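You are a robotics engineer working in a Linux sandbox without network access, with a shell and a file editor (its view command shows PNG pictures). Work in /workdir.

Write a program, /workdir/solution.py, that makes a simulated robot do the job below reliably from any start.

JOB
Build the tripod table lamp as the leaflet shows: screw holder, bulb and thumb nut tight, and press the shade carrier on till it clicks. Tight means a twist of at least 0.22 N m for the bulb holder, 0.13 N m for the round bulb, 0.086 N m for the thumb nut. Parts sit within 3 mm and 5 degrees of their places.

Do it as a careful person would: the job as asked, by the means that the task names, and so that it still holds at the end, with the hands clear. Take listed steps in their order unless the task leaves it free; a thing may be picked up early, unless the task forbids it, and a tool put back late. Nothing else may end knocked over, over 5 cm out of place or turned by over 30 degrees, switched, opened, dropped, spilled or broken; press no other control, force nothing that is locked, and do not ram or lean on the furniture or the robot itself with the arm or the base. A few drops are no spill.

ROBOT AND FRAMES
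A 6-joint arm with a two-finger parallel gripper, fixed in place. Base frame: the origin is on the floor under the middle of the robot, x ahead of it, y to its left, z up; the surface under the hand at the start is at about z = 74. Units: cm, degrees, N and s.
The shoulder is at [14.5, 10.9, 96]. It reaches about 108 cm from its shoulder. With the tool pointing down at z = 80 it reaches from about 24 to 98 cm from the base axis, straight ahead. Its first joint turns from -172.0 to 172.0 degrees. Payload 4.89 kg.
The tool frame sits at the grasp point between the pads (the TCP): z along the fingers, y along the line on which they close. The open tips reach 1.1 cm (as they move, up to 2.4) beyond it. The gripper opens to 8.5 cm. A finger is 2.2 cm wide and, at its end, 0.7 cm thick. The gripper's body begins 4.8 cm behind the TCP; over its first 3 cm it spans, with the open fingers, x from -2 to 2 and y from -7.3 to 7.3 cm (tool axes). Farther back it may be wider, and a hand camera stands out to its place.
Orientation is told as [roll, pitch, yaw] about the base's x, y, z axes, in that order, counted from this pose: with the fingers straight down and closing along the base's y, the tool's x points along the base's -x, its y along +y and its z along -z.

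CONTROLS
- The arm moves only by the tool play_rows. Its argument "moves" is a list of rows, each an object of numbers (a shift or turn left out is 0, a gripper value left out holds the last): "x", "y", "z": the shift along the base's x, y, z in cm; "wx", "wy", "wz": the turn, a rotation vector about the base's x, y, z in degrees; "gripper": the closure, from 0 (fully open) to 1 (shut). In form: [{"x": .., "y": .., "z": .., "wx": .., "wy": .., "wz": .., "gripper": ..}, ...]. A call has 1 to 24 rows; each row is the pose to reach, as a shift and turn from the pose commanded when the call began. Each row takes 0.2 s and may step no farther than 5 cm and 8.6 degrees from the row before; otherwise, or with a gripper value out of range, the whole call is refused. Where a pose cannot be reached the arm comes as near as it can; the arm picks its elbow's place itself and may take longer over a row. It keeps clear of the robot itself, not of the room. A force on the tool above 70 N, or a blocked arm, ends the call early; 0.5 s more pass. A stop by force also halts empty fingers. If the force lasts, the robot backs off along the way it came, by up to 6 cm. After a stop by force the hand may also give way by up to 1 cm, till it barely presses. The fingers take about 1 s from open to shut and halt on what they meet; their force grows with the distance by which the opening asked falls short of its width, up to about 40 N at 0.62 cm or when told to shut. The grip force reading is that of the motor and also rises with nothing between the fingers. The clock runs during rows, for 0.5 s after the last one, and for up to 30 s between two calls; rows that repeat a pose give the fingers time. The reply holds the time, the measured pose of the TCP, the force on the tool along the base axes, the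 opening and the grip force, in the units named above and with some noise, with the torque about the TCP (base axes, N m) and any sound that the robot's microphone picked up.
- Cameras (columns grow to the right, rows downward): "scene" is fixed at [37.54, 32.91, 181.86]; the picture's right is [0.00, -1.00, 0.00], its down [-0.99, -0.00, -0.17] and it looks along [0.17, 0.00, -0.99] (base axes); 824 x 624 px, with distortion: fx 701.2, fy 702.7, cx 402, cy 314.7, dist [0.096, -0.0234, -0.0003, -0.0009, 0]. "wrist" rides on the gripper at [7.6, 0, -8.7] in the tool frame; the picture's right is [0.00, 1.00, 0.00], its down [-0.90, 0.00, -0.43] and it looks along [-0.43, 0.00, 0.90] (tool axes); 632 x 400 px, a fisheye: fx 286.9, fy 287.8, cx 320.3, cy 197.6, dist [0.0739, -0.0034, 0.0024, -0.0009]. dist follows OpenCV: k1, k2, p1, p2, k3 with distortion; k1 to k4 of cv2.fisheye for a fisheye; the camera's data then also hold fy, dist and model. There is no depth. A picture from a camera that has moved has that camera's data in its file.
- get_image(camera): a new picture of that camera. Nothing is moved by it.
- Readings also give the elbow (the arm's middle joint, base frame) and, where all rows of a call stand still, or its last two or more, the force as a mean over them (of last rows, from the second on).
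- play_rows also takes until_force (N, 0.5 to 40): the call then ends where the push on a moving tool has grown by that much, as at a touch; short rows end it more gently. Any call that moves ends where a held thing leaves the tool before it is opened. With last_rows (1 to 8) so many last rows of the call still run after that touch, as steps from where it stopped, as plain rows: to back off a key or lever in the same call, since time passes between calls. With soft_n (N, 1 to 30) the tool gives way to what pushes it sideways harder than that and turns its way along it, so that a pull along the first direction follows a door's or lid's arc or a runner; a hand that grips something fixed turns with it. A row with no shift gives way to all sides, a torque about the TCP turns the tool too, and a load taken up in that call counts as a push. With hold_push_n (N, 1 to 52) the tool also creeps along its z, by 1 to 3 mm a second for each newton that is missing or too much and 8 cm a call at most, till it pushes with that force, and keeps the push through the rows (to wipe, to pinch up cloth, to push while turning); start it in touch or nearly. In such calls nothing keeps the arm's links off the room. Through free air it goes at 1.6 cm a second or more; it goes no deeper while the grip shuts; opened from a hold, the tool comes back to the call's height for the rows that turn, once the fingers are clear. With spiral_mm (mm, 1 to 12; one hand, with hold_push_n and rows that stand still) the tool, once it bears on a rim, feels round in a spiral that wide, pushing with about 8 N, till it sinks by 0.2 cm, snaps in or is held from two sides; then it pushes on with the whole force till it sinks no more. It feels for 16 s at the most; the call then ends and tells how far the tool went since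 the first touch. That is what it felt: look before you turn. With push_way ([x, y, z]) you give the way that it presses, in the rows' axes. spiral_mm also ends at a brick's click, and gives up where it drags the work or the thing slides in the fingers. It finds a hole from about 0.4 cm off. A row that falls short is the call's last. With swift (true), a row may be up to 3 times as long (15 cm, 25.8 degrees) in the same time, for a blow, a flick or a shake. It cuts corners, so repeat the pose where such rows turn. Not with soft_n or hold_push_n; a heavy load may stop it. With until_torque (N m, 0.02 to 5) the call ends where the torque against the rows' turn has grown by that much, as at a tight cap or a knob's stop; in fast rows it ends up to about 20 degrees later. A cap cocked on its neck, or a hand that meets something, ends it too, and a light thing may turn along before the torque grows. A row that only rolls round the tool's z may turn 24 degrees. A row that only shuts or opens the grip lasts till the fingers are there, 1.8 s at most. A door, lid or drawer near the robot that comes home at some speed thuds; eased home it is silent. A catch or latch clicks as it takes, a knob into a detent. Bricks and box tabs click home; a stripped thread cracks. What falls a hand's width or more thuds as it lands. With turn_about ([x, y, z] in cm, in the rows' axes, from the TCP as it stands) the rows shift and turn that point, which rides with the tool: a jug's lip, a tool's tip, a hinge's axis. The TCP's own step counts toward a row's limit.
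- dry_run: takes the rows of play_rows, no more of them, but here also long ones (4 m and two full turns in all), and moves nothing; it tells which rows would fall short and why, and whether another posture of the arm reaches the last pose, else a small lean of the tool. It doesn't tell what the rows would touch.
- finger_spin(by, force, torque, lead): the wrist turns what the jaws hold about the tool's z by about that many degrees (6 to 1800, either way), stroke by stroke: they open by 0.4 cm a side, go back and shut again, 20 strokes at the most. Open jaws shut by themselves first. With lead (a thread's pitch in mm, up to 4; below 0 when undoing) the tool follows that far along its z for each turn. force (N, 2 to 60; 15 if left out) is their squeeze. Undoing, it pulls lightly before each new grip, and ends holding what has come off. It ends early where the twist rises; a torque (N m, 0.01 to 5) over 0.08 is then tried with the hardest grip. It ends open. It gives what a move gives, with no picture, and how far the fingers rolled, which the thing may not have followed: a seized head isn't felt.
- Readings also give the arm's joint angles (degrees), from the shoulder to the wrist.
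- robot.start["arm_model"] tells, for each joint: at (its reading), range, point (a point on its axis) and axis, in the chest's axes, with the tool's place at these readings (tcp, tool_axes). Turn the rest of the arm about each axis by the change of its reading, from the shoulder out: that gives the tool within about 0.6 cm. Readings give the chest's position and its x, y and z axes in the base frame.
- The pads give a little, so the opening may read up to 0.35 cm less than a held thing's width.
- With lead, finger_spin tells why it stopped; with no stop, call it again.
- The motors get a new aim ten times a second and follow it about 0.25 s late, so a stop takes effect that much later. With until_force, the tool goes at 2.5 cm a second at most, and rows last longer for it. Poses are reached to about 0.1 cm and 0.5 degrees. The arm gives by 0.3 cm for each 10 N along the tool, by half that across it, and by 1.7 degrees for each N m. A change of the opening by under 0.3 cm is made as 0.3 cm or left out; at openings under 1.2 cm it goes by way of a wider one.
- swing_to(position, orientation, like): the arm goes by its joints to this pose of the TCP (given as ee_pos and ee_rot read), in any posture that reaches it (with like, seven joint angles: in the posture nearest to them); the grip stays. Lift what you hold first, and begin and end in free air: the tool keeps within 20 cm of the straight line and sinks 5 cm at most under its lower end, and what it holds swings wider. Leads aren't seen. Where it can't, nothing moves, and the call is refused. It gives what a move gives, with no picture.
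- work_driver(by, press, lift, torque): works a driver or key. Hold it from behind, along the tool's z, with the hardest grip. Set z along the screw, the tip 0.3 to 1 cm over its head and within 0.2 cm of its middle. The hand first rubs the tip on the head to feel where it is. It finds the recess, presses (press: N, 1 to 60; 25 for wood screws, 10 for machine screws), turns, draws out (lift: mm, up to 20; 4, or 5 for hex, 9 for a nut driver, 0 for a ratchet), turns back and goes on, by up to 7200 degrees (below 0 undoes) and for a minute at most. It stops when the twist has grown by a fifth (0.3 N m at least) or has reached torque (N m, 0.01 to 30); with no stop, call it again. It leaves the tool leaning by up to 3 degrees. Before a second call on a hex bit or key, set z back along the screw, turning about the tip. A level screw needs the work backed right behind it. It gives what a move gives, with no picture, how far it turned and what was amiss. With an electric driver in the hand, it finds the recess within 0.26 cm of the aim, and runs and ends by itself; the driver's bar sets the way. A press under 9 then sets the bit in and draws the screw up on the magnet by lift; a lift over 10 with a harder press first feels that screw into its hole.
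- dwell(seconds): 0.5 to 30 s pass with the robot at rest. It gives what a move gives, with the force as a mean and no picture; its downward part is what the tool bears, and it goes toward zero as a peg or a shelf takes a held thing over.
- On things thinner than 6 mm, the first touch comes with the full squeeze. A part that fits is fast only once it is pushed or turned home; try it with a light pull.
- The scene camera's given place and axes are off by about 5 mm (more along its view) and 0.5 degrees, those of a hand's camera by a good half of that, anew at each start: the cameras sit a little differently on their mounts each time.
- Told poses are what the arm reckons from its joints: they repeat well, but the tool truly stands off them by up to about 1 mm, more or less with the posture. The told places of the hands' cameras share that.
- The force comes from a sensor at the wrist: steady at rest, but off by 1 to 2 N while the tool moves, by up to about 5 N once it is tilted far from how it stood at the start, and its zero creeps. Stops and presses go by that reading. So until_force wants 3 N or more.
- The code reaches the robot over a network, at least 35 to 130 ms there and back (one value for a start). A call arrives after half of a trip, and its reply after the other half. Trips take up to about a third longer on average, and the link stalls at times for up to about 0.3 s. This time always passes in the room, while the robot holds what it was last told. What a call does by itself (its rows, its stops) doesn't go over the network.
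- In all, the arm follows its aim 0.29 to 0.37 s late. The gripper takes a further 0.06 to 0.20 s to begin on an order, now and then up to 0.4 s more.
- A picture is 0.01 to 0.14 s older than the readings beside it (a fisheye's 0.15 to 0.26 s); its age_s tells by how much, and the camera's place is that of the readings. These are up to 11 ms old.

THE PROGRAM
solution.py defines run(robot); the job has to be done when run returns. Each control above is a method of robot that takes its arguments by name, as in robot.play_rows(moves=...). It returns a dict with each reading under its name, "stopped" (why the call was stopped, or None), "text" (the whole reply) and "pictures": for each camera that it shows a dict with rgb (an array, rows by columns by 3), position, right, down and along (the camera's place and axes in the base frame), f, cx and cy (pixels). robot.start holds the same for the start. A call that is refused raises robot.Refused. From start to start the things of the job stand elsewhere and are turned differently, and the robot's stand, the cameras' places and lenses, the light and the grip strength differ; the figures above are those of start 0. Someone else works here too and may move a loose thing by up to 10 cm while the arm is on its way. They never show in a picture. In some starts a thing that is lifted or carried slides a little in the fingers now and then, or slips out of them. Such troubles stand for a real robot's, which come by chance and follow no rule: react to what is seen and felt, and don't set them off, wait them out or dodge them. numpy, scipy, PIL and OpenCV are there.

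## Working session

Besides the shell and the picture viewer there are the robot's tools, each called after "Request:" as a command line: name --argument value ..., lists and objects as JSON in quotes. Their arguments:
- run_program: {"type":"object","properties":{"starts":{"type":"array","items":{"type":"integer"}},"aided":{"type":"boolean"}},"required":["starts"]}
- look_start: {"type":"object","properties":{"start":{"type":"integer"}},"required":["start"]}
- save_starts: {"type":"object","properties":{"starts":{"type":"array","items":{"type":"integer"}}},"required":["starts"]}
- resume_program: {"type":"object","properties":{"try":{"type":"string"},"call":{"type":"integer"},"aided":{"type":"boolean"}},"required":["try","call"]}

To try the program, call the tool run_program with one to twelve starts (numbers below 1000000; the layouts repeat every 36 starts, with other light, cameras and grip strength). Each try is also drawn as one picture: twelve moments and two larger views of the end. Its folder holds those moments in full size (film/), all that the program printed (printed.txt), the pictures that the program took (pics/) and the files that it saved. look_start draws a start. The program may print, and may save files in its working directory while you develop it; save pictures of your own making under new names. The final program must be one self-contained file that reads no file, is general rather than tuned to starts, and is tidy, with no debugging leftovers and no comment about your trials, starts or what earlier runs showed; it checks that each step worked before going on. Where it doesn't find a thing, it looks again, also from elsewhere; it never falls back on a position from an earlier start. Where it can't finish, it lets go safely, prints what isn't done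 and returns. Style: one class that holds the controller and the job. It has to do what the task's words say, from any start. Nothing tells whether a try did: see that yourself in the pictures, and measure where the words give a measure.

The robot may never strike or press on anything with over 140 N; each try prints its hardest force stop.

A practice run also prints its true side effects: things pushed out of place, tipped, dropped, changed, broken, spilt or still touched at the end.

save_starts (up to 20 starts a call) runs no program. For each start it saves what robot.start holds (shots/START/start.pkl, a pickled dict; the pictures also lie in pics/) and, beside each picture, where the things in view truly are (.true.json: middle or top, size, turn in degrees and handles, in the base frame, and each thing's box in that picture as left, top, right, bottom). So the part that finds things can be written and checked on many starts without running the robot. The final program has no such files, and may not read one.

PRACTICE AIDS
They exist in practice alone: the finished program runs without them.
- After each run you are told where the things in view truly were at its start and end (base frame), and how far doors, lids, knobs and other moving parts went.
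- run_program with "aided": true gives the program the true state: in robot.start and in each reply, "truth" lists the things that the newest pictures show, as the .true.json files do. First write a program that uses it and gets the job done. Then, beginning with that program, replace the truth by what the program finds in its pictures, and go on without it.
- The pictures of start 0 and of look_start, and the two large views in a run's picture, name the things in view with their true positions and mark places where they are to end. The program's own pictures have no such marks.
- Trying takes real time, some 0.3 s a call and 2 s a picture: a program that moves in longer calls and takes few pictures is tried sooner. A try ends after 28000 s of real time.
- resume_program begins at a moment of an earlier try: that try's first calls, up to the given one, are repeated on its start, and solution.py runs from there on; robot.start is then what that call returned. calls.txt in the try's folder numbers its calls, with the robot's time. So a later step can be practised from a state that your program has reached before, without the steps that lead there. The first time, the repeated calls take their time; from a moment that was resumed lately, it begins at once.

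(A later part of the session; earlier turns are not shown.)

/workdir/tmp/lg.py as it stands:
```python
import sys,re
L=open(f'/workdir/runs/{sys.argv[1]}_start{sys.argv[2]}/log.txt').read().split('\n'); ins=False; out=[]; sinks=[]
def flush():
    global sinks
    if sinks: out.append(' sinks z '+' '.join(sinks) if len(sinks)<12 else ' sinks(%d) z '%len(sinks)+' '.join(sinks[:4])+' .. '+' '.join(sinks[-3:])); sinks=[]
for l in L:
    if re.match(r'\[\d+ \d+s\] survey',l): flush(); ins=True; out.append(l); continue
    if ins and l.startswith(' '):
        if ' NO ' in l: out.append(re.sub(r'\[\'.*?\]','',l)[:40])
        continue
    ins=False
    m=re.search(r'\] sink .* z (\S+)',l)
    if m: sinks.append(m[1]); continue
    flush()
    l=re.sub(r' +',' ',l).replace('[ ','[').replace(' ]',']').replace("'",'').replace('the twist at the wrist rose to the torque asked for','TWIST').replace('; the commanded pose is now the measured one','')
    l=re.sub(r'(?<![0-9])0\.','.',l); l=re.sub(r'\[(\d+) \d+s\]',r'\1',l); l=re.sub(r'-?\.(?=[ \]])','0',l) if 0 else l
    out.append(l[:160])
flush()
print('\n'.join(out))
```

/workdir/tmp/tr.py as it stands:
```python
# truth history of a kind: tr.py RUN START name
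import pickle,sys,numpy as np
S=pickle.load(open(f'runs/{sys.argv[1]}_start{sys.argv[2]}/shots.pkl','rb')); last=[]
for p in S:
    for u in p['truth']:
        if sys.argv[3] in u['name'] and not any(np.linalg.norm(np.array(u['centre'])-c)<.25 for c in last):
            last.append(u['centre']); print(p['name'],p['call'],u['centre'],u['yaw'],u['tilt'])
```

```bash
cd /workdir; sed -n 1,480p src/f_job.py
```

```text
# ---------------------------------------------------------------- the controller and the job

TABLE_LEVEL = 74.0
KIT = {"foot": 1, "shade": 1, "leg": 3, "hub": 1, "holder": 1, "stand": 1, "bulb": 1, "carrier": 1, "nut": 1}
STACK = ("hub", "holder", "bulb", "carrier", "shade", "nut")
ROW_KEYS = ("x", "y", "z", "wx", "wy", "wz")
BARE, SCANT, AMPLE = 0.15, 0.35, 1.5
FOOT_ERRORS = ((0, 0, 0), (0.5, 0, 6), (-0.5, 0, -6), (0, 0.5, 0), (0, -0.5, 0))


class LampBuilder:
    """Drives the arm and builds the lamp. A step that fails raises RuntimeError and is tried again."""

    def __init__(self, robot):
        self.robot = robot
        self.arm = arm_layout(robot.start)
        self.level = TABLE_LEVEL
        self.mount, self.calibrated, self.colour = frame(), False, None
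        self.field = self.table = None
        self.things, self.built, self.barred, self.fallen = [], [], [], set()
        self.held = self.hold = self.doubted = None
        self.surveys = 0
        self.read(robot.start)

    # ------------------------------------------------------------ moving

    def read(self, reply):
        self.reply = reply
        self.tool = frame(Rotation.from_euler("xyz", reply["ee_rot"], degrees=True).as_matrix() @ TOOL_DOWN, reply["ee_pos"])
        self.joints = np.delete(reply["joint angles"], 2)
        self.gap = reply["finger_gap"]
        if self.held:
            self.put(self.held, self.tool @ inverse(self.hold["pose"]))

    def check_hold(self):
        if self.held and (self.gap < self.hold["empty"] or "left the tool" in (self.reply["stopped"] or "")):
            thing, self.held = self.held, None
            self.lose(thing, "slipped out of the fingers")

    def follow(self, poses, **options):
        """Plays tool poses in turn. Returns False if a touch that was asked for ended the move."""
        poses = [pose for a, b in zip([self.tool] + poses, poses) for pose in straight(a, b, 4.5)]
        for first in range(0, len(poses), 23):
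            batch = poses[first:first + 23]
            rows = [dict(zip(ROW_KEYS, map(float, difference(self.tool, pose)))) for pose in batch]
            self.read(self.robot.play_rows(moves=rows + rows[-1:], **options))
            self.check_hold()
            if "blocked" in (self.reply["stopped"] or ""):
                self.barred.append(self.tool)
            elif self.reply["stopped"] and options:
                return False
            if self.reply["stopped"] or not alike(self.tool, batch[-1], 1.2, 4):
                raise RuntimeError(f"a move ended short ({self.reply['stopped'] or 'out of reach'})")
        return True

    def line(self, goal, step=2.0, **options):
        return self.follow(straight(self.tool, goal, step), **options)

    def settle(self, goal):
        """Goes to a near pose and corrects what is left over."""
        for _ in range(3):
            self.line(goal, 1.0)
            if alike(self.tool, goal, 0.04, 0.35):
                break

    def set_gap(self, gap):
        self.read(self.robot.play_rows(moves=[dict(gripper=float(np.clip(1 - gap / 8.5, 0, 1)))] * 2))

    def pause(self):
        self.read(self.robot.dwell(seconds=0.5))
        self.check_hold()

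    def go(self, goal):
        path = self.route(goal)
        if path is None:
            raise RuntimeError("no free way for the arm")
        self.follow(path)

    # ------------------------------------------------------------ planning

    def all(self, kind):
        return [thing for thing in self.things if thing["kind"] == kind]

    def one(self, kind):
        """A part of this kind, a loose one if there is any."""
        found = sorted(self.all(kind), key=self.is_built)
        if not found:
            raise RuntimeError(f"the {kind} wasn't found")
        return found[0]

    def is_built(self, thing):
        return any(thing is other for other in self.built)

    def others(self, *left_out):
        return [thing for thing in self.things if not any(thing is other for other in left_out)]

    def clearance(self, spheres, things):
        """Least distance of spheres from the room's obstacles and from these parts."""
        points, radii = spheres[:, :3], spheres[:, 3]
        least = 3.0
        if self.field is not None:
            cells = (points - [*AREA[0], self.level]).T
            least = min(least, (ndimage.map_coordinates(self.field, cells, order=1, mode="nearest") - radii).min())
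        for thing in things:
            least = min(least, (part_distance(thing, points, radii + least) - radii).min())
        return least

    def room_at(self, joints, gap, things, load=None, floor=0.1):
        """Clearance of the whole arm; below zero also if it comes too near itself, or nearer to the table than `floor`."""
        if joints is None:
            return -np.inf
        spheres, leeway = robot_spheres(self.arm, joints, gap, load)
        leeway = min(leeway, (spheres[:, 2] - spheres[:, 3]).min() - self.level - floor)
        return min(leeway if leeway < 0 else np.inf, self.clearance(spheres, things))

    def room(self, stations, things, floor=0.1):
        """Least clearance over tool poses, each with its opening."""
        joints = [arm_joints(self.arm, tool) for tool, _ in stations]
        barred = any(alike(stations[0][0], tool, 1.0, 14) for tool in self.barred)
        least = -np.inf if barred or any(q is None for q in joints) else np.inf
        for q, (_, gap) in zip(joints, stations):
            if least > 0:
                least = min(least, self.room_at(q, gap, things, floor=floor))
        return least

    def load(self):
        return placed_spheres(part(self.held["kind"], inverse(self.hold["pose"]))) if self.held else None

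    def waypoints(self, goal):
        """Poses by which a move may go: over and behind its two ends, and high over the table between them."""
        for end in (self.tool, goal):
            outward = heading(bearing(end[:3, 3] - self.arm["base"]))
            aside = np.cross(Z, outward)
            yield from (backed(end, 7), shifted(end, 5 * Z))
            for height, shift in itertools.product((12, 21.5, 28, 35, 42), (0 * Z, -9 * outward, -18 * outward, 7 * outward,
                                                                           10 * aside, -10 * aside)):
                if self.level + height > end[2, 3] - 6:
                    yield shifted(end, shift + Z * max(self.level + height - end[2, 3], 0))
        first, last = (bearing(end[:3, 3] - self.arm["base"]) for end in (self.tool, goal))
        for azimuth, radius, height in itertools.product(np.linspace(first, last, 3), (40, 52, 66), (34, 45)):
            yield self.lookout(azimuth, radius, 0, height)

    def route(self, goal):
        """Tool poses that lead to a goal over everything in the way, or None."""
        things, load = self.others(self.held), self.load()
        nodes = [self.joints] + [arm_joints(self.arm, pose) for pose in (goal, *self.waypoints(goal))]
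        if nodes[1] is None:
            return None
        nodes = np.array([q for q in nodes if q is not None])
        spots = np.array([arm_chain(self.arm, q)[0][:3, 3] for q in nodes])

        @remembered
        def room(q):
            return self.room_at(q, self.gap, things, load, 1.0)

        def surcharge(a, b):
            """Nothing for ample room all the way, much for scant room; near a tight end less is asked."""
            charge = 0
            for q in joint_steps(nodes[a], nodes[b])[::-1]:
                ranges = np.linalg.norm(spots[:2] - arm_chain(self.arm, q)[0][:3, 3], axis=1)
                ends = np.array([room(nodes[0]), room(nodes[1])])
                if room(q) < min(0.5, *(ends - 0.2 + (0.04 + np.clip(-0.15 * ends, 0, 0.25)) * ranges)):
                    return np.inf
                charge = max(charge, 100 * (min(AMPLE, *(ends + 0.12 * ranges)) - room(q)))
            return charge

        lengths = joint_distance(nodes, nodes[:, None]) + 12
        high = spots[:, 2] > self.level + (11 if self.held else 21)
        lengths[(cdist(spots[:, :2], spots[:, :2]) > 11) & ~np.outer(high, high)] = np.inf
        path = cheapest_path(lengths, surcharge)
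        if path is None:
            return None
        steps = [q for a, b in zip(path, path[1:]) for q in joint_steps(nodes[a], nodes[b])]
        return thinned(self.tool, [arm_chain(self.arm, q)[0] for q in steps[:-1]] + [goal])

    def pick_room(self, thing, hold, things, floor=0.1):
        tool = thing["pose"] @ hold["pose"]
        room = self.room([(tool, hold["opening"]), (tool, hold["width"]), (backed(tool, 3), hold["opening"]),
                          (backed(tool, 6), hold["opening"]), (shifted(tool, 4 * Z), hold["width"])], things, floor)
        for gap in (hold["opening"], hold["width"] + 0.7) if room > 0 else ():
            hand = hand_spheres(round(gap, 1))
            if (shape_distance(SHAPES[thing["kind"]], apply(hold["pose"], hand[:, :3])) - hand[:, 3]).min() < 0.05:
                return -np.inf
        return room

    def plan(self, thing, holds, goals=(), lift=0, things=None, least=SCANT):
        """The best pair of a hold and one of the goals, as (hold, goal's index), or None."""
        things = [other for other in (self.things if things is None else things) if other is not thing]

        @remembered
        def strain(tool):
            joints = arm_joints(self.arm, tool) if tool[2, 2] < 0.1 else None
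            return np.inf if joints is None else (joints[5] / 250) ** 2 + max(30 - joints[2], 0) / 30

        @remembered
        def pick_room(i):
            return self.pick_room(thing, holds[i], things)

        @remembered
        def place_room(tool, over, width):
            return self.room([(tool, width + 0.8), (over, width), (backed(tool, 3), width + 0.8),
                              (backed(tool, 7), width + 0.8)], things)

        options = []
        for i, hold in enumerate(holds):
            cost = hold["cost"] + strain(thing["pose"] @ hold["pose"])
            if cost < np.inf:
                options += [(cost + strain(goal @ hold["pose"]), i, j) for j, goal in enumerate(goals)] or [(cost, i, None)]
        best, choice = -np.inf, None
        for cost, i, j in sorted(options, key=lambda option: option[0]):
            if 2 * AMPLE - cost <= best:
                break
            room = min(AMPLE, pick_room(i))
            if room > least and room + AMPLE - cost > best:
                there = AMPLE if j is None else min(AMPLE, place_room(
                    goals[j] @ holds[i]["pose"], above(thing["kind"], goals[j], holds[i], lift), holds[i]["width"]))
                if there > least and room + there - cost > best:
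                    best, choice = room + there - cost, (holds[i], j)
        return choice

    # ------------------------------------------------------------ looking

    def look(self):
        self.pause()
        view = make_view(self.robot.get_image(camera="wrist")["pictures"]["wrist"], self.tool, self.gap)
        aim(view, self.mount, 0.1 if self.calibrated else 0.8)
        if self.colour is not None:
            develop(view, self.colour)
        return view

    def lookout(self, azimuth, radius, roll, height=36):
        """A tool pose from which the camera overlooks the table."""
        return frame(leaning(azimuth, 6, roll), self.arm["base"] * [1, 1, 0] + heading(azimuth) * radius + Z * (self.level + height))

    def tour(self, poses):
        """Pictures from those of the poses that the arm can safely reach."""
        views = []
        for pose in poses:
            clear = self.room_at(arm_joints(self.arm, pose), self.gap, self.others(self.held), self.load()) > AMPLE
            path = self.route(pose) if clear else None
            if path:
                self.follow(path)
                if not self.held and self.gap < 8 and self.room_at(self.joints, 8.5, self.things) > AMPLE:
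                    self.set_gap(8.5)
                views.append(self.look())
                if self.held:
                    blot(views[-1], views[-1]["mask"], placed_spheres(self.held))
        return views

    def chart(self, views, guessed=()):
        heights, self.table = obstacle_heights(views, [*self.others(self.held), *guessed], self.level, self.arm["base"])
        self.field = distance_field(heights)

    def survey(self):
        """Looks over the table from near the robot and from farther out, finds the parts and charts the rest."""
        shift = (0, 6, -5, 3)[self.surveys % 4]
        self.surveys += 1
        views = self.tour([self.lookout(azimuth - abs(shift), 46, 4 * shift) for azimuth in (70, 45, 20, -5)])
        if self.colour is None and views:
            self.colour = table_colour(views, self.level)
            for view in views:
                develop(view, self.colour)
            self.chart(views)
        views += self.tour([self.lookout(azimuth + shift, 62 + shift, 80 * (-1) ** i, 34 + 4 * bool(self.built))
                            for i, azimuth in enumerate(range(-10, 101, 12))])
        if len(views) < 3:
            raise RuntimeError("too few places to look from")
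        if not self.calibrated:
            self.find_camera(views)
            self.chart(views)
            views += self.calibrate(views)
        self.find_parts(views)
        self.chart(views)

    def find_camera(self, views):
        """A first correction of the camera's mount from how the foot shows; finds the tall parts with it."""
        results = []
        for foot in proposals("foot", colour_slices(views, self.level), self.level, 4):
            for view in views:
                aim(view, self.mount, 0.8)
            near = best_views(foot, views, 10)
            if len(near) > 2:
                face_sockets(foot, near)
                change = adjust([foot], near, *resting_slack(foot), (1.5, 1.2, 0.8, 0.5, 0.3, 0.2), (), MOUNT_SLACK)
                results.append((score([foot], near), change, foot))
        merit, change, foot = max(results, key=lambda result: result[0], default=(0, None, None))
        if merit < SEEN:
            raise RuntimeError("the foot wasn't found")
        self.mount = self.mount @ change
        for view in views:
            aim(view, self.mount, 0.4)
        self.things = [foot] + detect("shade", 1, views, colour_slices(views, self.level), self.level, [foot])

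    def close_views(self, spot, ranges, ways):
        """Pictures of a spot with the hand rolled, tilted and turned aside in these ways, each from as near as is safe."""
        azimuth, views = bearing(spot - self.arm["base"]), []
        for roll, tilt, side in ways:
            rot = leaning(azimuth + side, tilt, roll)
            poses = [frame(rot, spot - rot @ (CAMERA_PLACE + unit([-0.25, 0, 0.97]) * far)) for far in ranges]
            views += self.tour([pose for pose in poses if self.room([(pose, self.gap)], self.others(self.held)) > 2.5][:1])
        return views

    def calibrate(self, views):
        """Corrects the camera's mount from close views of the foot, and returns those."""
        foot = self.one("foot")
        close = self.close_views(foot["pose"][:3, 3] + 4 * Z, (22, 26, 30, 35), (
            (-100, 15, 0), (-60, 30, -35), (0, 25, 0), (0, -8, 0), (60, 30, 35), (100, 15, 0), (155, 50, 0)))
        change = adjust([foot], close + best_views(foot, views, 6), *resting_slack(foot, level=0.06),
                        (0.6, 0.4, 0.3, 0.2, 0.15, 0.12), self.things, MOUNT_SLACK)
        shares = [agreement(foot, view, self.things) for view in close]
        if len(close) < 3 or any(share < SEEN and count > 30 for share, count in shares):
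            raise RuntimeError("the foot isn't where it was seen")
        self.mount, self.calibrated = self.mount @ change, True
        for view in views + close:
            aim(view, self.mount)
        return close

    def find_parts(self, views):
        """Checks the known parts against new views and searches for those that are missing."""
        loose = [thing for thing in self.others(self.held, *self.built) if thing["kind"] != "foot"]
        slices = functools.lru_cache(maxsize=None)(lambda: colour_slices(views, self.level))
        for foot in self.all("foot"):
            moved_away = not self.refit(foot, best_views(foot, views, 5))
            if moved_away:
                found = detect("foot", 1, views, slices(), self.level, [])
                if not found:
                    raise RuntimeError("the foot wasn't found again")
                self.put(foot, frame(foot["pose"][:3, :3], found[0]["pose"][:3, 3]))
            if moved_away or len(self.built) <= KIT["leg"]:
                self.find_turn(foot, best_views(foot, views, 4), 0.4)
        gone = [thing for thing in loose if thing.get("lost") or not self.refit(thing, best_views(thing, views, 5))]
        self.things = self.others(*gone)
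        for kind, count in KIT.items():
            missing = count - sum(thing is not self.doubted for thing in self.all(kind))
            found = detect(kind, missing, views, slices(), self.level, self.others(self.held)) if missing else []
            if kind not in self.fallen:
                self.things, missing, found = self.things + found, missing - len(found), []
            if missing:
                self.chart(views, found)
                self.search(found + suspects(kind, views, slices(), self.level, self.others(self.held) + found), missing, views)
            if len(self.all(kind)) > count:
                self.things = self.others(self.doubted)
                self.built = [thing for thing in self.built if thing is not self.doubted]
        self.doubted = None

    def search(self, guesses, missing, views):
        """Looks from close by at the places where missing parts may lie, any way up."""
        for guess in guesses:
            if missing:
                self.things.append(guess)
                try:
                    close = self.close_views(centre(guess), (21, 25, 30), ((-90, 10, 0), (0, 5, 0), (90, 10, 0), (150, 45, 0)))
                finally:
                    self.things.pop()
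                merit, thing = identify(guess, close + best_views(guess, views, max(4 - len(close), 0)),
                                        self.others(self.held), self.level)
                if merit > FOUND:
                    self.things.append(thing)
                    missing -= 1

    def lose(self, thing, trouble):
        """Gives up the step; a loose part will be searched for anew."""
        if thing["kind"] != "foot" and not self.is_built(thing):
            thing["lost"] = True
            self.fallen.add(thing["kind"])
        raise RuntimeError(f"the {thing['kind']} {trouble}")

    def group(self, thing):
        """A thing and what moves with it: the foot carries all that is built."""
        return [thing] + self.built * (thing["kind"] == "foot")

    def put(self, thing, pose):
        """Notes a thing's new pose."""
        change = pose @ inverse(thing["pose"])
        for member in self.group(thing):
            member["pose"] = change @ member["pose"]
        thing["pose"] = pose

    def refit(self, thing, views, freedom=None, least=SEEN):
        """Measures anew where a thing is; False if the views don't show it there."""
        start, group = thing["pose"], self.group(thing)
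        if not freedom and thing["kind"] == "foot":
            freedom = start, (0.4, 0.4, 0.08, 0, 0, 10 * (len(self.built) < KIT["leg"]))
        adjust(group, views, *(freedom or resting_slack(thing, 0.5)), (0.5, 0.35, 0.25, 0.15, 0.12), self.things)
        if any(score(members, views, self.things) > least for members in ([thing], group)):
            return True
        self.put(thing, start)
        return False

    def find_turn(self, thing, views, shift):
        """Measures anew a thing with three legs or spokes that may have turned by any angle."""
        start, trials = thing["pose"], []
        for yaw in range(-56, 60, 8):
            self.put(thing, start @ frame(turn(Z, yaw)))
            if self.refit(thing, views, (thing["pose"], (shift, shift, 0.08, 0, 0, 8))):
                own, whole = (score(members, views, self.things) for members in ([thing], self.group(thing)))
                trials.append((own + 0.15 * whole - abs(yaw) / 4000, thing["pose"]))
        self.put(thing, max(trials, key=lambda trial: trial[0], default=(0, start))[1])
        return bool(trials)

    def pads(self):
        """The frame between the pads about which a held part can pivot."""
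        return self.tool @ frame(pos=Z * (finger_reach(self.gap) - 0.8))

    def measure_hold(self, view):
        """Measures how the held part sits in the fingers, also if it has slid there."""
        thing, others, pads = self.held, self.others(self.held), self.pads()
        lean, trials = 1.0 if thing["kind"] in ("leg", "bulb", "carrier") else 0.15, []
        for x, z, tilt in [(0, 0, 0), *itertools.product((0, -0.5, 0.5), (0, 0.5), (0, -8, 8))]:
            trial = part(thing["kind"], pads @ twist((x, 0, z, 0, tilt, 0)) @ inverse(pads) @ thing["pose"])
            slack = (0.4, 0.05, 0.3, 0.5, 6, 0.5) if trials else (0.1, 0.05, 0.04, lean / 2, lean, 0.4)
            adjust([trial], [view], pads, slack, (0.35, 0.25, 0.15, 0.12), others)
            trials.append((agreement(trial, view, others)[0] + 0.1 * (not trials), trial["pose"]))
            if trials[0][0] > 0.75:
                break
        merit, pose = max(trials, key=lambda trial: trial[0])
        if merit > SEEN:
            thing["pose"], self.hold["pose"] = pose, inverse(pose) @ self.tool

    def measure_tip(self, view, rise):
        """Measures the hold once more, now that a touch has shown the part's lower end to be higher by `rise`."""
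        thing = self.held
        sight = tip(thing) - view["pose"][:3, 3]
        beyond = rise - np.clip(rise, -0.06, 0.06)
        thing["pose"] = shifted(thing["pose"], sight * [1, 1, 0] * beyond / sight[2] + rise * Z)
        lean = 1.0 if thing["kind"] == "bulb" else 0.15
        adjust([thing], [view], frame(turn(Z, bearing(self.tool[:3, 1]) - 90), tip(thing)),
               (0.08, 0.06, 0.02, lean / 2, 3 * lean, lean), (0.25, 0.15, 0.12), self.others(thing))
        self.hold["pose"] = inverse(thing["pose"]) @ self.tool

    # ------------------------------------------------------------ handling

    def approach(self, thing, hold):
        """Looks at a part from close by and brings the open fingers round it."""
        if abs(self.gap - hold["opening"]) > 0.3:
            self.set_gap(hold["opening"])
        self.go(backed(thing["pose"] @ hold["pose"], 6))
        if not self.refit(self.one("foot") if self.is_built(thing) else thing, [self.look()]):
            self.lose(thing, "isn't where it was")
        tool = thing["pose"] @ hold["pose"]
        if self.pick_room(thing, hold, self.others(*self.group(thing)), -0.05) < 0.1:
            raise RuntimeError(f"the {thing['kind']} doesn't lie as it seemed")
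        self.line(backed(tool, 3))
        if not self.line(tool, 0.4, until_force=6):
            self.barred.append(tool)
            self.line(backed(tool, 6))
            self.lose(thing, "couldn't be reached, as the fingers met something")
        self.settle(tool)

    def grip(self, thing, width):
        """Shuts the fingers, gently on the bulb, and checks that the part is between them."""
        self.set_gap(width - 0.55 if thing["kind"] == "bulb" else 0)
        if not max(width - 0.4, 0.08) < self.gap < width + 0.3:
            self.let_go(width + 1.3)
            self.lose(thing, "isn't between the fingers")

    def pick(self, thing, hold, lift=4.0):
        self.approach(thing, hold)
        self.grip(thing, hold["width"])
        offset = (inverse(self.tool) @ thing["pose"] @ hold["pose"])[:3, 3] * [1, 0, 1]
        empty = self.gap - 0.25 if thing["kind"] == "bulb" else self.gap / 2
        self.held, self.hold = thing, dict(hold, pose=hold["pose"] @ frame(pos=-offset), empty=empty, rest=thing["pose"])
        self.line(shifted(self.tool, lift * Z), 1.0)

    def let_go(self, gap, back=6.0):
        self.held = None
        self.set_gap(gap)
        self.line(backed(self.tool, back), 1.0)

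    def set_down(self, goal):
        """Puts the held part on the table."""
        thing = self.held
        self.go(shifted(goal @ self.hold["pose"], 4 * Z))
        self.measure_hold(self.look())
        tool = goal @ self.hold["pose"]
        self.line(shifted(tool, 2 * Z), 1.0)
        self.feel(tool[:3, 3] - self.tool[:3, 3] - 0.4 * Z)
        self.let_go(self.hold["width"] + 1.2)
        thing["pose"], thing["askew"] = goal, False
        if not self.refit(thing, [self.look()]):
```

```bash
cd /workdir; sed -n 481,970p src/f_job.py
```

```text
            self.lose(thing, "didn't stay where it was put")

    def put_back(self):
        """Returns what the hand holds to where it was taken from."""
        if self.held:
            self.set_down(self.hold["rest"])

    def spots(self, start, radius, things, reach=(40, 78)):
        """Places on the table with so much free room round them, nearest to `start` first."""
        cells = grid(1.0, self.level + 1)[::2, ::2][ndimage.distance_transform_edt(self.table)[::2, ::2] > radius]
        ranges = np.linalg.norm((cells - self.arm["base"])[:, :2], axis=1)
        cells = cells[(ranges > reach[0]) & (ranges < reach[1])].astype(float)
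        for thing in things:
            cells = cells[distances_to(thing, cells) > radius + 0.5]
        return cells[np.argsort(np.linalg.norm((cells - start)[:, :2], axis=1))] * [1, 1, 0] + Z * start[2]

    def next_goals(self, thing):
        """Where a final hold has to take a part that can't be fitted as it lies, and how high over that it comes."""
        if thing["kind"] == "bulb" and lies(thing):
            return [self.one("stand")["pose"] @ pose for pose in seat_poses("bulb", STAND_SEAT)], STAND_SEAT.looks[0]
        if upset(thing):
            spot = np.r_[centre(thing)[:2], self.level]
            there = resting(thing["kind"], next_rests(thing)[0][0], bearing(self.arm["base"] - spot), spot)
            return [there["pose"] @ twin for twin in twins(thing["kind"])], 4
        return (), 0

    def places(self, thing, others, shunned):
        """A resting part at free places from which it could be taken with a final hold, near and open ones first."""
        middle, radius = centre(thing), max(part_box(thing["kind"])[1][:2 + lies(thing)])
        spots = [spot for spot in [middle, *self.spots(middle, radius + 2.5, others)[::2]]
                 if all(distances_to(other, spot) > radius + 8 for other in shunned)][:150]
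        costs = [np.linalg.norm(spot - middle) / 12 - min(self.clearance(np.r_[spot + 10 * Z, radius + 7][None], []), 0) / 2
                 for spot in spots]
        options = sorted((cost + abs(yaw) / 90, i, yaw)
                         for i, cost in enumerate(costs) for yaw in (0, 25, -25, 55, -55, 90, -90, 135, -135, 180))
        for _, i, yaw in options:
            there = part(thing["kind"], frame(turn(Z, yaw), spots[i]) @ shifted(thing["pose"], -middle))
            if self.clearance(placed_spheres(there), others) > 1.0 and self.plan(
                    there, grasps(there, True), *self.next_goals(there), others, 0.9):
                yield there["pose"]

    def relay(self, thing, shunned=()):
        """Moves a part to a better place; one that is upset it turns over on the way if it can. False if it can't be moved."""
        kind, others = thing["kind"], self.others(thing)
        ways = [(RESTS[kind] + UPSETS.get(kind, []), False)]
        if upset(thing):
            ways.insert(0, (next_rests(thing), True))
        for rests, turning in ways:
            holds = [hold for hold in grasps(thing, turning) if self.pick_room(thing, hold, others) > BARE]
            as_it_lies = kind in ("bulb", "carrier") and not thing.get("askew")
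            places = self.places(thing if as_it_lies else settled(thing, rests, self.level), others, shunned)
            for place in itertools.islice(places, 120 if holds else 0):
                goals = [place @ twin for twin in twins(kind)] if turning else [place]
                choice = self.plan(thing, holds, goals, 4, least=BARE)
                if choice:
                    self.pick(thing, choice[0])
                    self.set_down(goals[choice[1]])
                    return True
        return False

    def clear_round(self, thing):
        """Moves away another part that keeps the hand from this one."""
        foot = self.one("foot")
        near = sorted(self.others(thing, *self.built), key=lambda other: distances_to(other, centre(thing)))
        for count in (1, 2, 3):
            other, rest = near[count - 1], self.others(thing, *near[:count], *self.built * any(t is foot for t in near[:count]))
            if not any(self.pick_room(thing, hold, rest) > BARE for hold in grasps(thing, False)):
                continue
            if other is foot and len(self.built) <= KIT["leg"]:
                return self.move_foot(lambda pose: distances_to(thing, pose[:3, 3]) > 15, [0])
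            if other["kind"] not in ("foot", "stand") and self.relay(other, [thing]):
                return
        self.lose(thing, "can't be reached")

    def make_ready(self, thing):
        """Sees to it that a part can be taken with a final hold."""
        for _ in range(6):
            if not upset(thing) and self.plan(thing, grasps(thing, True), *self.next_goals(thing)):
                break
            if not self.relay(thing):
                self.clear_round(thing)
        else:
            self.lose(thing, "can't be brought to lie right")
        if thing["kind"] == "bulb" and lies(thing):
            self.release(thing, self.insert(thing, STAND_SEAT))

    def seat_plan(self, thing, seat, things):
        """The hold and the pose on its base for a part among these things, or None."""
        foot, base = (next((t["pose"] for t in things if t["kind"] == kind), None) for kind in ("foot", seat.base))
        if base is None:
            raise RuntimeError(f"the {seat.base} wasn't found")
        taken = [apply(inverse(self.one("foot")["pose"]), leg["pose"][:3, 3]) for leg in self.built]
        poses = seat_poses(thing["kind"], seat, bearing(foot[:3, 0]) - bearing(base[:3, 0]), taken)
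        choice = self.plan(thing, grasps(thing, True), [base @ pose for pose in poses], seat.looks[0], things)
        return choice and (choice[0], poses[choice[1]])

    def insert(self, thing, seat):
        """Takes a part and sets it into or onto its base; returns its place there. The fingers still hold it."""
        choice = self.seat_plan(thing, seat, self.things)
        if not choice:
            raise RuntimeError(f"there is no room to fit the {thing['kind']}")
        base, (hold, pose) = self.one(seat.base), choice
        self.pick(thing, hold)
        if not (self.plant if thing["kind"] == "leg" else self.lower)(base, pose, seat):
            self.line(shifted(self.tool, (seat.looks[0] - seat.entry) * Z), 0.5)
            self.put_back()
            self.lose(thing, "doesn't go on")
        return base["pose"] @ pose

    def lower(self, base, pose, seat):
        """Lowers a round part onto its base, feeling for the hole; False if it stays on the rim."""
        def over(lift, shift=0):
            return shifted(base["pose"] @ pose @ self.hold["pose"], lift * Z + shift)

        def height():
            return self.tool[2, 3] - over(0)[2, 3]

        across = unit(over(0)[:3, 1] * [1, 1, 0])
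        self.go(over(seat.looks[0], seat.beside * across))
        for lift in seat.looks:
            self.line(over(lift, seat.beside * across), 0.25, until_force=5)
            self.measure_hold(self.measure_base(base))
            self.settle(over(lift, seat.beside * across))
        if seat.beside:
            self.feel((seat.entry - 1.2 - height()) * Z)
            rim = self.tool[2, 3]
            self.line(shifted(self.tool, 0.5 * Z))
            view = self.measure_base(base)
            self.measure_tip(view, over(seat.entry)[2, 3] - rim)
        for along, aside in PROBES:
            self.settle(over(height(), along * np.cross(across, Z) + aside * across))
            self.feel(-(height() + 0.7) * Z)
            if 0.15 < height() < seat.entry - 0.15:
                self.feel(-(height() + 0.7) * Z, 9)
            if height() < min(0.45, seat.entry / 2):
                return True
            self.line(shifted(self.tool, (max(seat.entry - height(), 0) + 0.3) * Z), 0.3)
        return False

    def plant(self, foot, pose, seat):
        """Dips a tilted leg's corner into its socket, slides it to the two far walls and stands the leg up there."""
        def over(lift, *shifts):
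            _, *ways = leading_corner(foot["pose"] @ pose, self.hold)
            return shifted(above("leg", foot["pose"] @ pose, self.hold, seat.entry + lift), np.dot(shifts, ways))

        def height():
            return self.tool[2, 3] - over(0, 0, 0)[2, 3]

        self.go(over(seat.looks[0], 0, seat.beside))
        self.measure_hold(self.measure_base(foot))
        self.settle(over(seat.looks[0] - 1, 0, seat.beside))
        self.feel(-seat.looks[0] * Z)
        rim, seen = height(), self.hold["pose"]
        _, ahead, outward = leading_corner(foot["pose"] @ pose, self.hold)
        slides = ((0.05 * Z, 0.9 * outward), (0.02 * Z - 0.05 * outward, 1.3 * ahead - 0.22 * Z), (0.04 * Z, 0.8 * ahead))
        for probe in LEG_PROBES:
            self.line(shifted(self.tool, (rim + 0.4 - height()) * Z), 0.3)
            self.settle(over(rim + 0.4, *probe))
            self.feel(-1.2 * Z)
            if height() < rim - 0.1 and all(self.line(shifted(self.tool, ease)) and self.feel(way, 3) for ease, way in slides):
                self.stand_up(foot["pose"] @ pose)
                self.feel(-1.6 * Z, 8)
                if tip(self.held)[2] < foot["pose"][2, 3] + FOOT_TOP + rim - 0.8 * seat.entry:
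                    return True
                self.line(shifted(self.tool, 1.8 * Z), 0.3)
                self.hold["pose"] = seen
        return False

    def stand_up(self, place):
        """Turns the leg upright about its leading corner. If the walls were felt well off where they were seen,
        the leg has pivoted between the pads by that much."""
        leg, pads = self.held, self.pads()
        corner, ahead, outward = leading_corner(place, self.hold)
        sweep = np.cross(pads[:3, 1], tip(leg) - pads[:3, 3]) * [1, 1, 0]
        off = (corner - 0.08 * ahead - leading_corner(leg["pose"], self.hold)[0]) @ unit(sweep)
        pivot = np.degrees((off - np.clip(off, -0.2, 0.2)) / np.linalg.norm(sweep))
        leg["pose"] = pads @ frame(turn(Y, pivot)) @ inverse(pads) @ leg["pose"]
        self.hold["pose"] = inverse(leg["pose"]) @ self.tool
        shift = leading_corner(leg["pose"], self.hold)[0] - corner + 0.07 * ahead + 0.05 * outward
        self.line(shifted(place @ self.hold["pose"], shift), 0.3)

    def feel(self, way, force=4):
        """Moves the hand slowly till it bears on something, as a second touch confirms; False if it met nothing."""
        goal, idle, last = shifted(self.tool, way), np.array(self.reply["wrist_force"]), None
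        while not self.line(goal, 0.08, until_force=force):
            if (idle - self.reply["wrist_force"]) @ unit(way) > 0.6 * force or last is not None and alike(last, self.tool, 0.1, 2):
                return True
            last = self.tool
        return (idle - self.reply["wrist_force"]) @ unit(way) > 0.6 * force

    def measure_base(self, base):
        """Takes a picture, which it returns, and measures in it where the part is that takes the next one."""
        view, root = self.look(), base if base["kind"] == "stand" else self.one("foot")
        seen = self.refit(root, [view], least=SEEN if base is root else GLIMPSED)
        if base["kind"] == "carrier":
            seen |= self.refit(base, [view], (base["pose"], (0.03, 0.03, 0, 0.6, 0.6, 3)))
        if base["kind"] == "shade":
            seen |= self.refit(base, [view], (base["pose"] @ frame(pos=Z * BOSS_TOP), (0.15, 0.15, 0, 0.7, 0.7, 3)))
        if not seen:
            raise RuntimeError(f"the {base['kind']} isn't where it was")
        return view

    def release(self, thing, place):
        """Opens the fingers, backs off and checks that the part has stayed in its place."""
        self.let_go(self.hold["width"] + (0.8 if thing["kind"] == "leg" else 1.5))
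        thing["pose"] = place
        seen = self.refit(thing, [self.look()], (frame(pos=centre(thing)), (0.15, 0.15, 0.05, 1, 1, 2)))
        thing["pose"] = place
        if not seen:
            self.doubted = thing
            raise RuntimeError(f"the {thing['kind']} doesn't show in its place")

    # ------------------------------------------------------------ the lamp's place

    def lamp_at(self, pose):
        """Copies of the foot and all that is built on it, with the foot at this pose."""
        foot = self.one("foot")
        return [part(thing["kind"], pose @ inverse(foot["pose"]) @ thing["pose"]) for thing in self.group(foot)]

    def move_foot(self, suits, yaws):
        """Sees to it that the foot stands at a pose that `suits` accepts."""
        foot = self.one("foot")
        for tries in itertools.count():
            if suits(foot["pose"]):
                return
            if tries == 3:
                raise RuntimeError("the foot doesn't come to stand right")
            self.carry_foot(*self.foot_move(suits, yaws))

    def foot_move(self, suits, yaws):
        """The least move of the foot to a pose that suits, also if it turns out a little off: hold, pose and lift."""
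        foot = self.one("foot")
        start, loose = foot["pose"], self.others(foot, *self.built)
        plate = placed_spheres(foot)[placed_spheres(foot)[:, 2] < self.level + 2]
        ways = [spot - start[:3, 3] for spot in self.spots(start[:3, 3], 10.5, loose, (48, 80))]
        nudges = [2.5 * heading(azimuth) for azimuth in range(0, 360, 45)]
        ways += [way for way in nudges if self.clearance(plate + np.r_[way, 0], loose) > 0]
        options = []
        for way in [0 * Z, *ways]:
            sweep = np.vstack([plate + np.r_[step, 0] for step in np.linspace(0 * Z, way, 12)[1:]])
            rises = (rise for rise in (0, 2.7, 4.2, 6.2) if not way.any() or self.clearance(sweep + [0, 0, rise, 0], loose) > 0)
            for rise in itertools.islice(rises, 1):
                options += [(np.linalg.norm(way) / 8 + rise / 2 + abs(yaw) / 120, 1.8 + rise,
                             frame(turn(Z, yaw) @ start[:3, :3], start[:3, 3] + way)) for yaw in yaws]
        for errors in (FOOT_ERRORS, FOOT_ERRORS[:1]):
            for _, lift, pose in sorted(options, key=lambda option: option[0]):
                if all(suits(pose @ frame(turn(Z, yaw), (x, y, 0))) for x, y, yaw in errors):
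                    holds = [hold for hold in grasps(foot, True)
                             if self.in_reach(shifted(start @ hold["pose"], lift * Z), shifted(pose @ hold["pose"], lift * Z))]
                    choice = self.plan(foot, holds, [pose], lift, loose)
                    if choice:
                        return choice[0], pose, lift
        raise RuntimeError("there is no good place for the lamp")

    def in_reach(self, start, end):
        """Whether the tool can go straight from one pose to another without a jump of the arm."""
        joints = [arm_joints(self.arm, pose) for pose in [start] + straight(start, end, 3)]
        return all(q is not None for q in joints) and abs(np.diff(joints, axis=0)).max(initial=0) < 30

    def carry_foot(self, hold, pose, lift):
        """Lifts the foot by its rod, just clear of what is in the way, and sets it down at a pose."""
        foot = self.one("foot")
        try:
            self.pick(foot, hold, lift)
            self.line(shifted(pose @ self.hold["pose"], lift * Z), 1.5)
        finally:
            if self.held is foot:
                self.feel((pose[2, 3] - foot["pose"][2, 3] - 1.0) * Z, 11)
                self.let_go(hold["opening"])
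            self.put(foot, frame(turn(Z, bearing(foot["pose"][:3, 0])), [*foot["pose"][:2, 3], pose[2, 3]]))
        views = [self.look(), *self.close_views(centre(foot), (22, 26, 30), ((0, 25, 0),))]
        if not self.find_turn(foot, views, 0.4):
            raise RuntimeError("the foot isn't where it was put")

    def site_suits(self, pose):
        """Whether all remaining parts can be fetched and fitted with the foot at this pose."""
        spot = pose[:3, 3]
        if not 50 < np.linalg.norm((spot - self.arm["base"])[:2]) < 77:
            return False
        if self.clearance(np.array([[*(spot + Z * height), 10.5] for height in (20, 27, 34)]), []) < AMPLE:
            return False
        things, stages = self.others(self.one("foot"), *self.built) + self.lamp_at(pose), []
        for thing in map(self.one, STACK):
            if not self.is_built(thing):
                seat = SEATS[thing["kind"]]
                stages.append((thing, seat, things))
                base = next(other["pose"] for other in things if other["kind"] == seat.base)
                fitted = part(thing["kind"], base @ seat_poses(thing["kind"], seat)[0] @ frame(pos=-seat.travel * Z))
                things = [fitted if other is thing else other for other in things]
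        return all(self.seat_plan(*stage) for stage in reversed(stages))

    # ------------------------------------------------------------ the steps

    def fit_leg(self, number):
        if len(self.built) >= number:
            return
        legs = [leg for leg in self.all("leg") if not self.is_built(leg)]
        if not legs:
            raise RuntimeError("a leg wasn't found")
        leg = max(legs, key=lambda leg: (bool(leg.get("askew")), bool(self.plan(leg, grasps(leg, True)))))
        self.make_ready(leg)
        loose = self.others(self.one("foot"), *self.built)
        self.move_foot(lambda pose: self.seat_plan(leg, SEATS["leg"], loose + self.lamp_at(pose)), range(-160, 180, 20))
        place = self.insert(leg, SEATS["leg"])
        self.built.append(leg)
        self.release(leg, place)

    def choose_site(self):
        for kind in STACK:
            self.make_ready(self.one(kind))
        self.move_foot(self.site_suits, [0])

    def straighten(self, leg):
        """Pinches a standing leg's faces, which sets it upright in its socket, and pushes it home."""
        choice = self.plan(leg, standing_leg_grasps(leg), least=BARE)
        if not choice:
            raise RuntimeError("there is no room to straighten a leg")
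        self.approach(leg, choice[0])
        self.grip(leg, choice[0]["width"])
        self.feel(-1.2 * Z, 7)
        self.let_go(2.6, 7)

    def fit(self, kind):
        thing = self.one(kind)
        if not self.is_built(thing):
            self.make_ready(thing)
            for leg in self.all("leg") if kind == "hub" else ():
                self.straighten(leg)
            place = self.insert(thing, SEATS[kind])
            self.built.append(thing)
            if kind in THREADS:
                self.centre_on(thing, place)
            else:
                self.release(thing, place)
        elif kind in THREADS:
            choice = self.plan(thing, grasps(thing, True))
            if not choice:
                raise RuntimeError(f"there is no room to turn the {kind}")
            self.approach(thing, choice[0])
        if kind in THREADS:
            self.screw(thing)
        elif kind == "carrier":
            self.press(thing)

    def centre_on(self, thing, place):
        """Loosens the grip on a part that has just been set on, and puts the tool on that part's axis."""
        width, low = ROUND_GRIPS[thing["kind"]]
        tool = frame(leaning(bearing(-self.tool[:3, 0]), 0), thing["pose"][:3, 3] + Z * (low + finger_reach(width)))
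        self.held, thing["pose"] = None, place
        self.set_gap(width + 1.0)
        self.settle(tool)

    def screw(self, thing):
        """Spins a part down its thread, then tightens it to its twist."""
        kind = thing["kind"]
        pitch, seat = THREADS[kind][0], SEATS[kind]
        try:
            for _ in range(8):
                self.read(self.robot.finger_spin(by=1800, lead=pitch, torque=0.07, force=15))
                thing["turned"] = thing.get("turned", 0) + self.reply.get("fingers rolled", 0)
                stop = self.reply["stopped"]
                if stop and "twist" not in stop:
                    self.doubted = thing
                    raise RuntimeError(f"the {kind} doesn't screw on ({stop})")
                if stop and thing["turned"] / 360 * pitch / 10 > 0.8 * seat.travel:
                    break
            else:
                raise RuntimeError(f"the {kind} doesn't screw home")
            thing["pose"] = self.one(seat.base)["pose"] @ frame(pos=Z * (seat.height - seat.travel))
            self.tighten(thing)
            if kind == "nut":
                self.line_up(thing)
        finally:
            self.let_go(ROUND_GRIPS[kind][0] + 1.5)

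    def twist_felt(self, readings):
        twists = []
        for _ in range(readings):
            self.pause()
            twists.append(self.reply["ft_torque"][2])
        return np.mean(twists)

    def take_turn(self, thing):
        """Grips a screwed part anew with the wrist wound back and bears down on it; returns the idle twist."""
        width = ROUND_GRIPS[thing["kind"]][0]
        self.set_gap(width + 1.0)
        self.settle(frame(leaning(bearing(-self.tool[:3, 0]) + self.joints[5] + 60, 0), thing["grip"]))
        idle = self.twist_felt(5)
        self.grip(thing, width)
        self.line(shifted(self.tool, -THREADS[thing["kind"]][2] * Z))
        return idle

    def tighten(self, thing):
        """Turns a part in small steps till it bears its twist."""
        kind, thing["grip"] = thing["kind"], self.tool[:3, 3]
        tight = THREADS[kind][1]
        for _ in range(4):
            idle = self.take_turn(thing)
            while self.joints[5] < 60:
                felt = self.reply["ft_torque"][2] - idle
                if felt > tight and self.twist_felt(4) - idle > tight:
                    return
                self.line(self.tool @ frame(turn(Z, 2.5 if felt > 0.6 * tight and kind != "nut" else 5)))
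        raise RuntimeError(f"the {kind} doesn't get tight")

    def line_up(self, nut):
        """Turns the tight nut on, which takes shade and carrier along, till the spokes stand between the legs.
        If the carrier rides up meanwhile, it is pushed home again."""
        shade, foot = self.one("shade"), self.one("foot")
        for _ in range(12):
            if not self.find_turn(shade, [self.look()], 0.15):
                raise RuntimeError("the shade doesn't show")
            way = (bearing(shade["pose"][:3, 0]) - bearing(foot["pose"][:3, 0]) - SEAT_YAWS["shade"][0] + 3) % 120 - 3
            if shade["pose"][2, 3] > self.one("carrier")["pose"][2, 3] + SEATS["shade"].height + 0.25:
                self.feel(-1.0 * Z, 18)
                continue
            if way < 1.5:
                return
            way = min(0.85 * way, 60) if way > 10 else way
            if self.joints[5] + way > 75:
                self.take_turn(nut)
            self.follow([self.tool @ frame(turn(Z, yaw)) for yaw in np.linspace(0, way, int(way / 3) + 2)[1:]])
            self.put(shade, shade["pose"] @ frame(turn(Z, -way)))
        raise RuntimeError("the shade doesn't line up with the legs")

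    def press(self, carrier):
        """Presses on the carrier's saddle with both finger tips till it clicks."""
        self.set_gap(1.0)
        holds = [grasp(leaning(azimuth, 0), Z * (SADDLE_TOP + 0.3), 1.0) for azimuth in (0, 90, 180, 270)]
        choice = self.plan(carrier, holds)
        if not choice:
            raise RuntimeError("there is no room to press the carrier")
        tool = frame(turn(Z, bearing(carrier["pose"][:3, 0])), apply(carrier["pose"], Z * SADDLE_TOP)) @ shifted(choice[0]["pose"], -Z * SADDLE_TOP)
        self.go(backed(tool, 5))
        self.line(tool, 0.5, until_force=5)
        idle, clicked = self.reply["wrist_force"][2], False
        while not clicked and self.reply["wrist_force"][2] - idle < 40 and self.tool[2, 3] > tool[2, 3] - 2.5:
            self.line(shifted(self.tool, -0.2 * Z))
            clicked = "snap" in str(self.reply.get("heard"))
        self.line(backed(tool, 5), 1.0)
        if not clicked:
            raise RuntimeError("the carrier doesn't click on")
        height = SEATS["carrier"].height - SEATS["carrier"].travel
        carrier["pose"] = frame(carrier["pose"][:3, :3], apply(self.one("holder")["pose"], height * Z))

    def rise(self):
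        """Lifts the hand straight up, as far as there is room."""
        poses = straight(self.tool, shifted(self.tool, max(self.level + 30 - self.tool[2, 3], 0) * Z), 3)
        self.follow(list(itertools.takewhile(
            lambda pose: self.room_at(arm_joints(self.arm, pose), self.gap, self.others(self.held), self.load()) > 0, poses)))

    def attempt(self, step):
        """Runs a step; after a failure it looks over the table again, empties the hand and tries anew."""
        for tries in range(12):
            try:
                if tries and step != self.survey:
                    self.rise()
                    self.survey()
                    self.put_back()
                step()
                return True
            except (RuntimeError, self.robot.Refused) as trouble:
                print(f"Trouble: {trouble}.")
        return False

    def withdraw(self):
        """Puts down what the hand holds and lifts it clear of the table."""
        self.put_back()
        self.go(self.lookout(bearing(self.tool[:3, 3] - self.arm["base"]), 48, 0, 38))

    def build(self):
        steps = [("finding the parts", self.survey), *((f"leg {n}", functools.partial(self.fit_leg, n)) for n in (1, 2, 3)),
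                 ("placing the foot", self.choose_site), *((kind, functools.partial(self.fit, kind)) for kind in STACK)]
        while steps and self.attempt(steps[0][1]):
            steps.pop(0)
        try:
            self.withdraw()
        except (RuntimeError, self.robot.Refused) as trouble:
            print(f"Trouble: {trouble}.")
        print("Not done: " + ", ".join(name for name, _ in steps) + "." if steps else "The lamp is built.")


def run(robot):
    LampBuilder(robot).build()
```

```bash
cd /workdir; ls runs | tail -30; ls runs/044_start23 | head -40; python3 tmp/lg.py 044 23 | tail -60 | cut -c1-220; python3 tmp/tr.py 044 23 shade | tail -12
```

```text
047_start16
047_start17
047_start18
047_start19
047_start21
047_start25
047_start26
048_start2
049_start2
050_start25
051_start25
052_start25
053_start16
053_start21
053_start24
053_start27
053_start29
053_start30
053_start31
053_start32
054_start27
055_start27
056_start35
056_start36
056_start43
056_start46
056_start47
056_start51
056_start59
056_start70
calls.txt
ck_0.pkl
ck_102.pkl
ck_211.pkl
ck_378.pkl
ck_450.pkl
ck_517.pkl
ck_583.pkl
ck_61.pkl
ck_670.pkl
ck_716.pkl
film
film.png
log.txt
pics
printed.txt
shots.pkl
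solution.py
state.pkl
 625 twist -.002 q6 -60 F [.0, .0, .1]
 635 twist .165 q6 -45 F [-.1, -1.1, 5.8]
 641 twist .163 q6 -40 F [-.3, -.9, 3.8]
 646 twist .178 q6 -38 F [-.2, -.3, 3.6]
 651 twist .152 q6 -36 F [-.5, -.2, 3.6]
 657 twist .165 q6 -31 F [-.2, -.3, 3.6]
 663 twist .185 q6 -25 F [-.1, -.3, 3.4]
 668 twist .205 q6 -23 F [-.2, -.3, 3.7]
670 fit carrier
 670 insert carrier
 670 pick carrier [28. 62. 77.] cost .00 q [51. 36. 120. 182. 77. 130.]
 675 refit carrier [88] OK .83 moved [.04 -.07 .1 -.12 3.37 .5] err [-.05 . .03] tilt 101.2/101
 682 held gap 5.48 F [1.4, -.2, -2.4]
 687 refit foot [89] OK .64 moved [-.11 -.17 .08 . . -.25] err [-.19 -.14 .04] tilt .0/0 yaw -.7
 687 hold carrier 89 .49 -> .79 (313) in tool [-.06 .06 -.03 .56 -.29 -.21] err [-.12 -.04 .01] tilt .3/0
 693 refit foot [90] OK .72 moved [-.01 .03 -.04 . . 2.97] err [-.19 -.11 .] tilt .0/0 yaw 2.3
 693 hold carrier 90 .80 -> .82 (290) in tool [. .01 -.06 .32 .36 .13] err [-.16 -.06 .07] tilt .6/1
 sinks z 90.39
 703 refit carrier [91] OK .82 moved [.1 .09 . 1.2 -2.27 -.41] err [-.13 -.05 -.02] tilt 2.6/2
 703 press carrier
 [715] play_rows {heard: snap} gap 1.04
716 fit shade
 716 insert shade
 716 pick shade [29. 94. 74.] cost .60 q [68. 64. 41. 129. 91. 3.]
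 720 refit shade [92] OK .74 moved [.01 -.11 . . . -2.18] err [-.09 .06 -.01] tilt .0/0
 725 held gap 2.26 F [.8, -.5, -2.6]
 729 refit foot [93] NO .39 moved [. . . . . .] err [-.19 -.11 .] tilt .0/0 yaw 2.3
Trouble: the carrier isnt where it was.
[729 1481s] survey
765 fit shade
 765 insert shade
 [766] play_rows {stopped: stopped in row 16: the held thing left the tool, heard: thud} gap .0
 766 short, left [-.03 .01 -.09 -. . -.1] q [42.1 23.7 67.3 110.8 76. -33.8] F [.9, -.2, -1.3] T [.02, .09, .09] t: 1548.2
ee_pos: [47.77, 63.59, 115.46]
ee_rot: [.0, -24.0, 78.3]
wrist_force: [.9, -.2, -1.3]
ft_torque: [.02, .09, .09]
finger_gap: .0
grip_force: 27.6
joint angles: [42.1, 23.7, .0, 67.3, 
Trouble: the shade slipped out of the fingers.
[766 1548s] survey
  [806 1622s] refit foot  NO 0.18 moved 
Trouble: the foot wasnt found again.
[806 1622s] survey
  [839 1681s] refit foot  NO 0.22 moved 
Trouble: the foot wasnt found again.
[839 1681s] survey
  [881 1762s] refit foot  NO 0.22 moved 
Trouble: the foot wasnt found again.
[881 1762s] survey
  [917 1828s] refit foot  NO 0.25 moved 
Trouble: the foot wasnt found again.
[917 1828s] survey
  [956 1904s] refit foot  NO 0.19 moved 
Trouble: the foot wasnt found again.
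956 withdraw
Not done: shade, nut.
real 862 s cpu 86 s mem 397 MB

95 735 [39.3, 29.3, 103.0] 125.0 18
96 738 [48.5, 12.4, 103.0] 100.0 18
97 741 [49.9, -6.6, 103.0] 75.0 18
98 744 [70.5, -10.3, 105.2] 143.0 23
99 747 [70.9, 8.1, 105.2] -4.0 23
100 750 [69.2, 17.1, 104.9] 166.0 20
101 753 [62.2, 33.5, 104.9] 19.0 20
102 756 [56.7, 41.3, 104.8] -170.0 20
103 759 [35.5, 58.4, 104.9] -146.0 20
104 762 [18.7, 64.1, 104.8] 67.0 19
105 765 [9.2, 65.3, 104.9] -122.0 20
106 770 [50.5, 63.5, 80.7] 142.0 10
```

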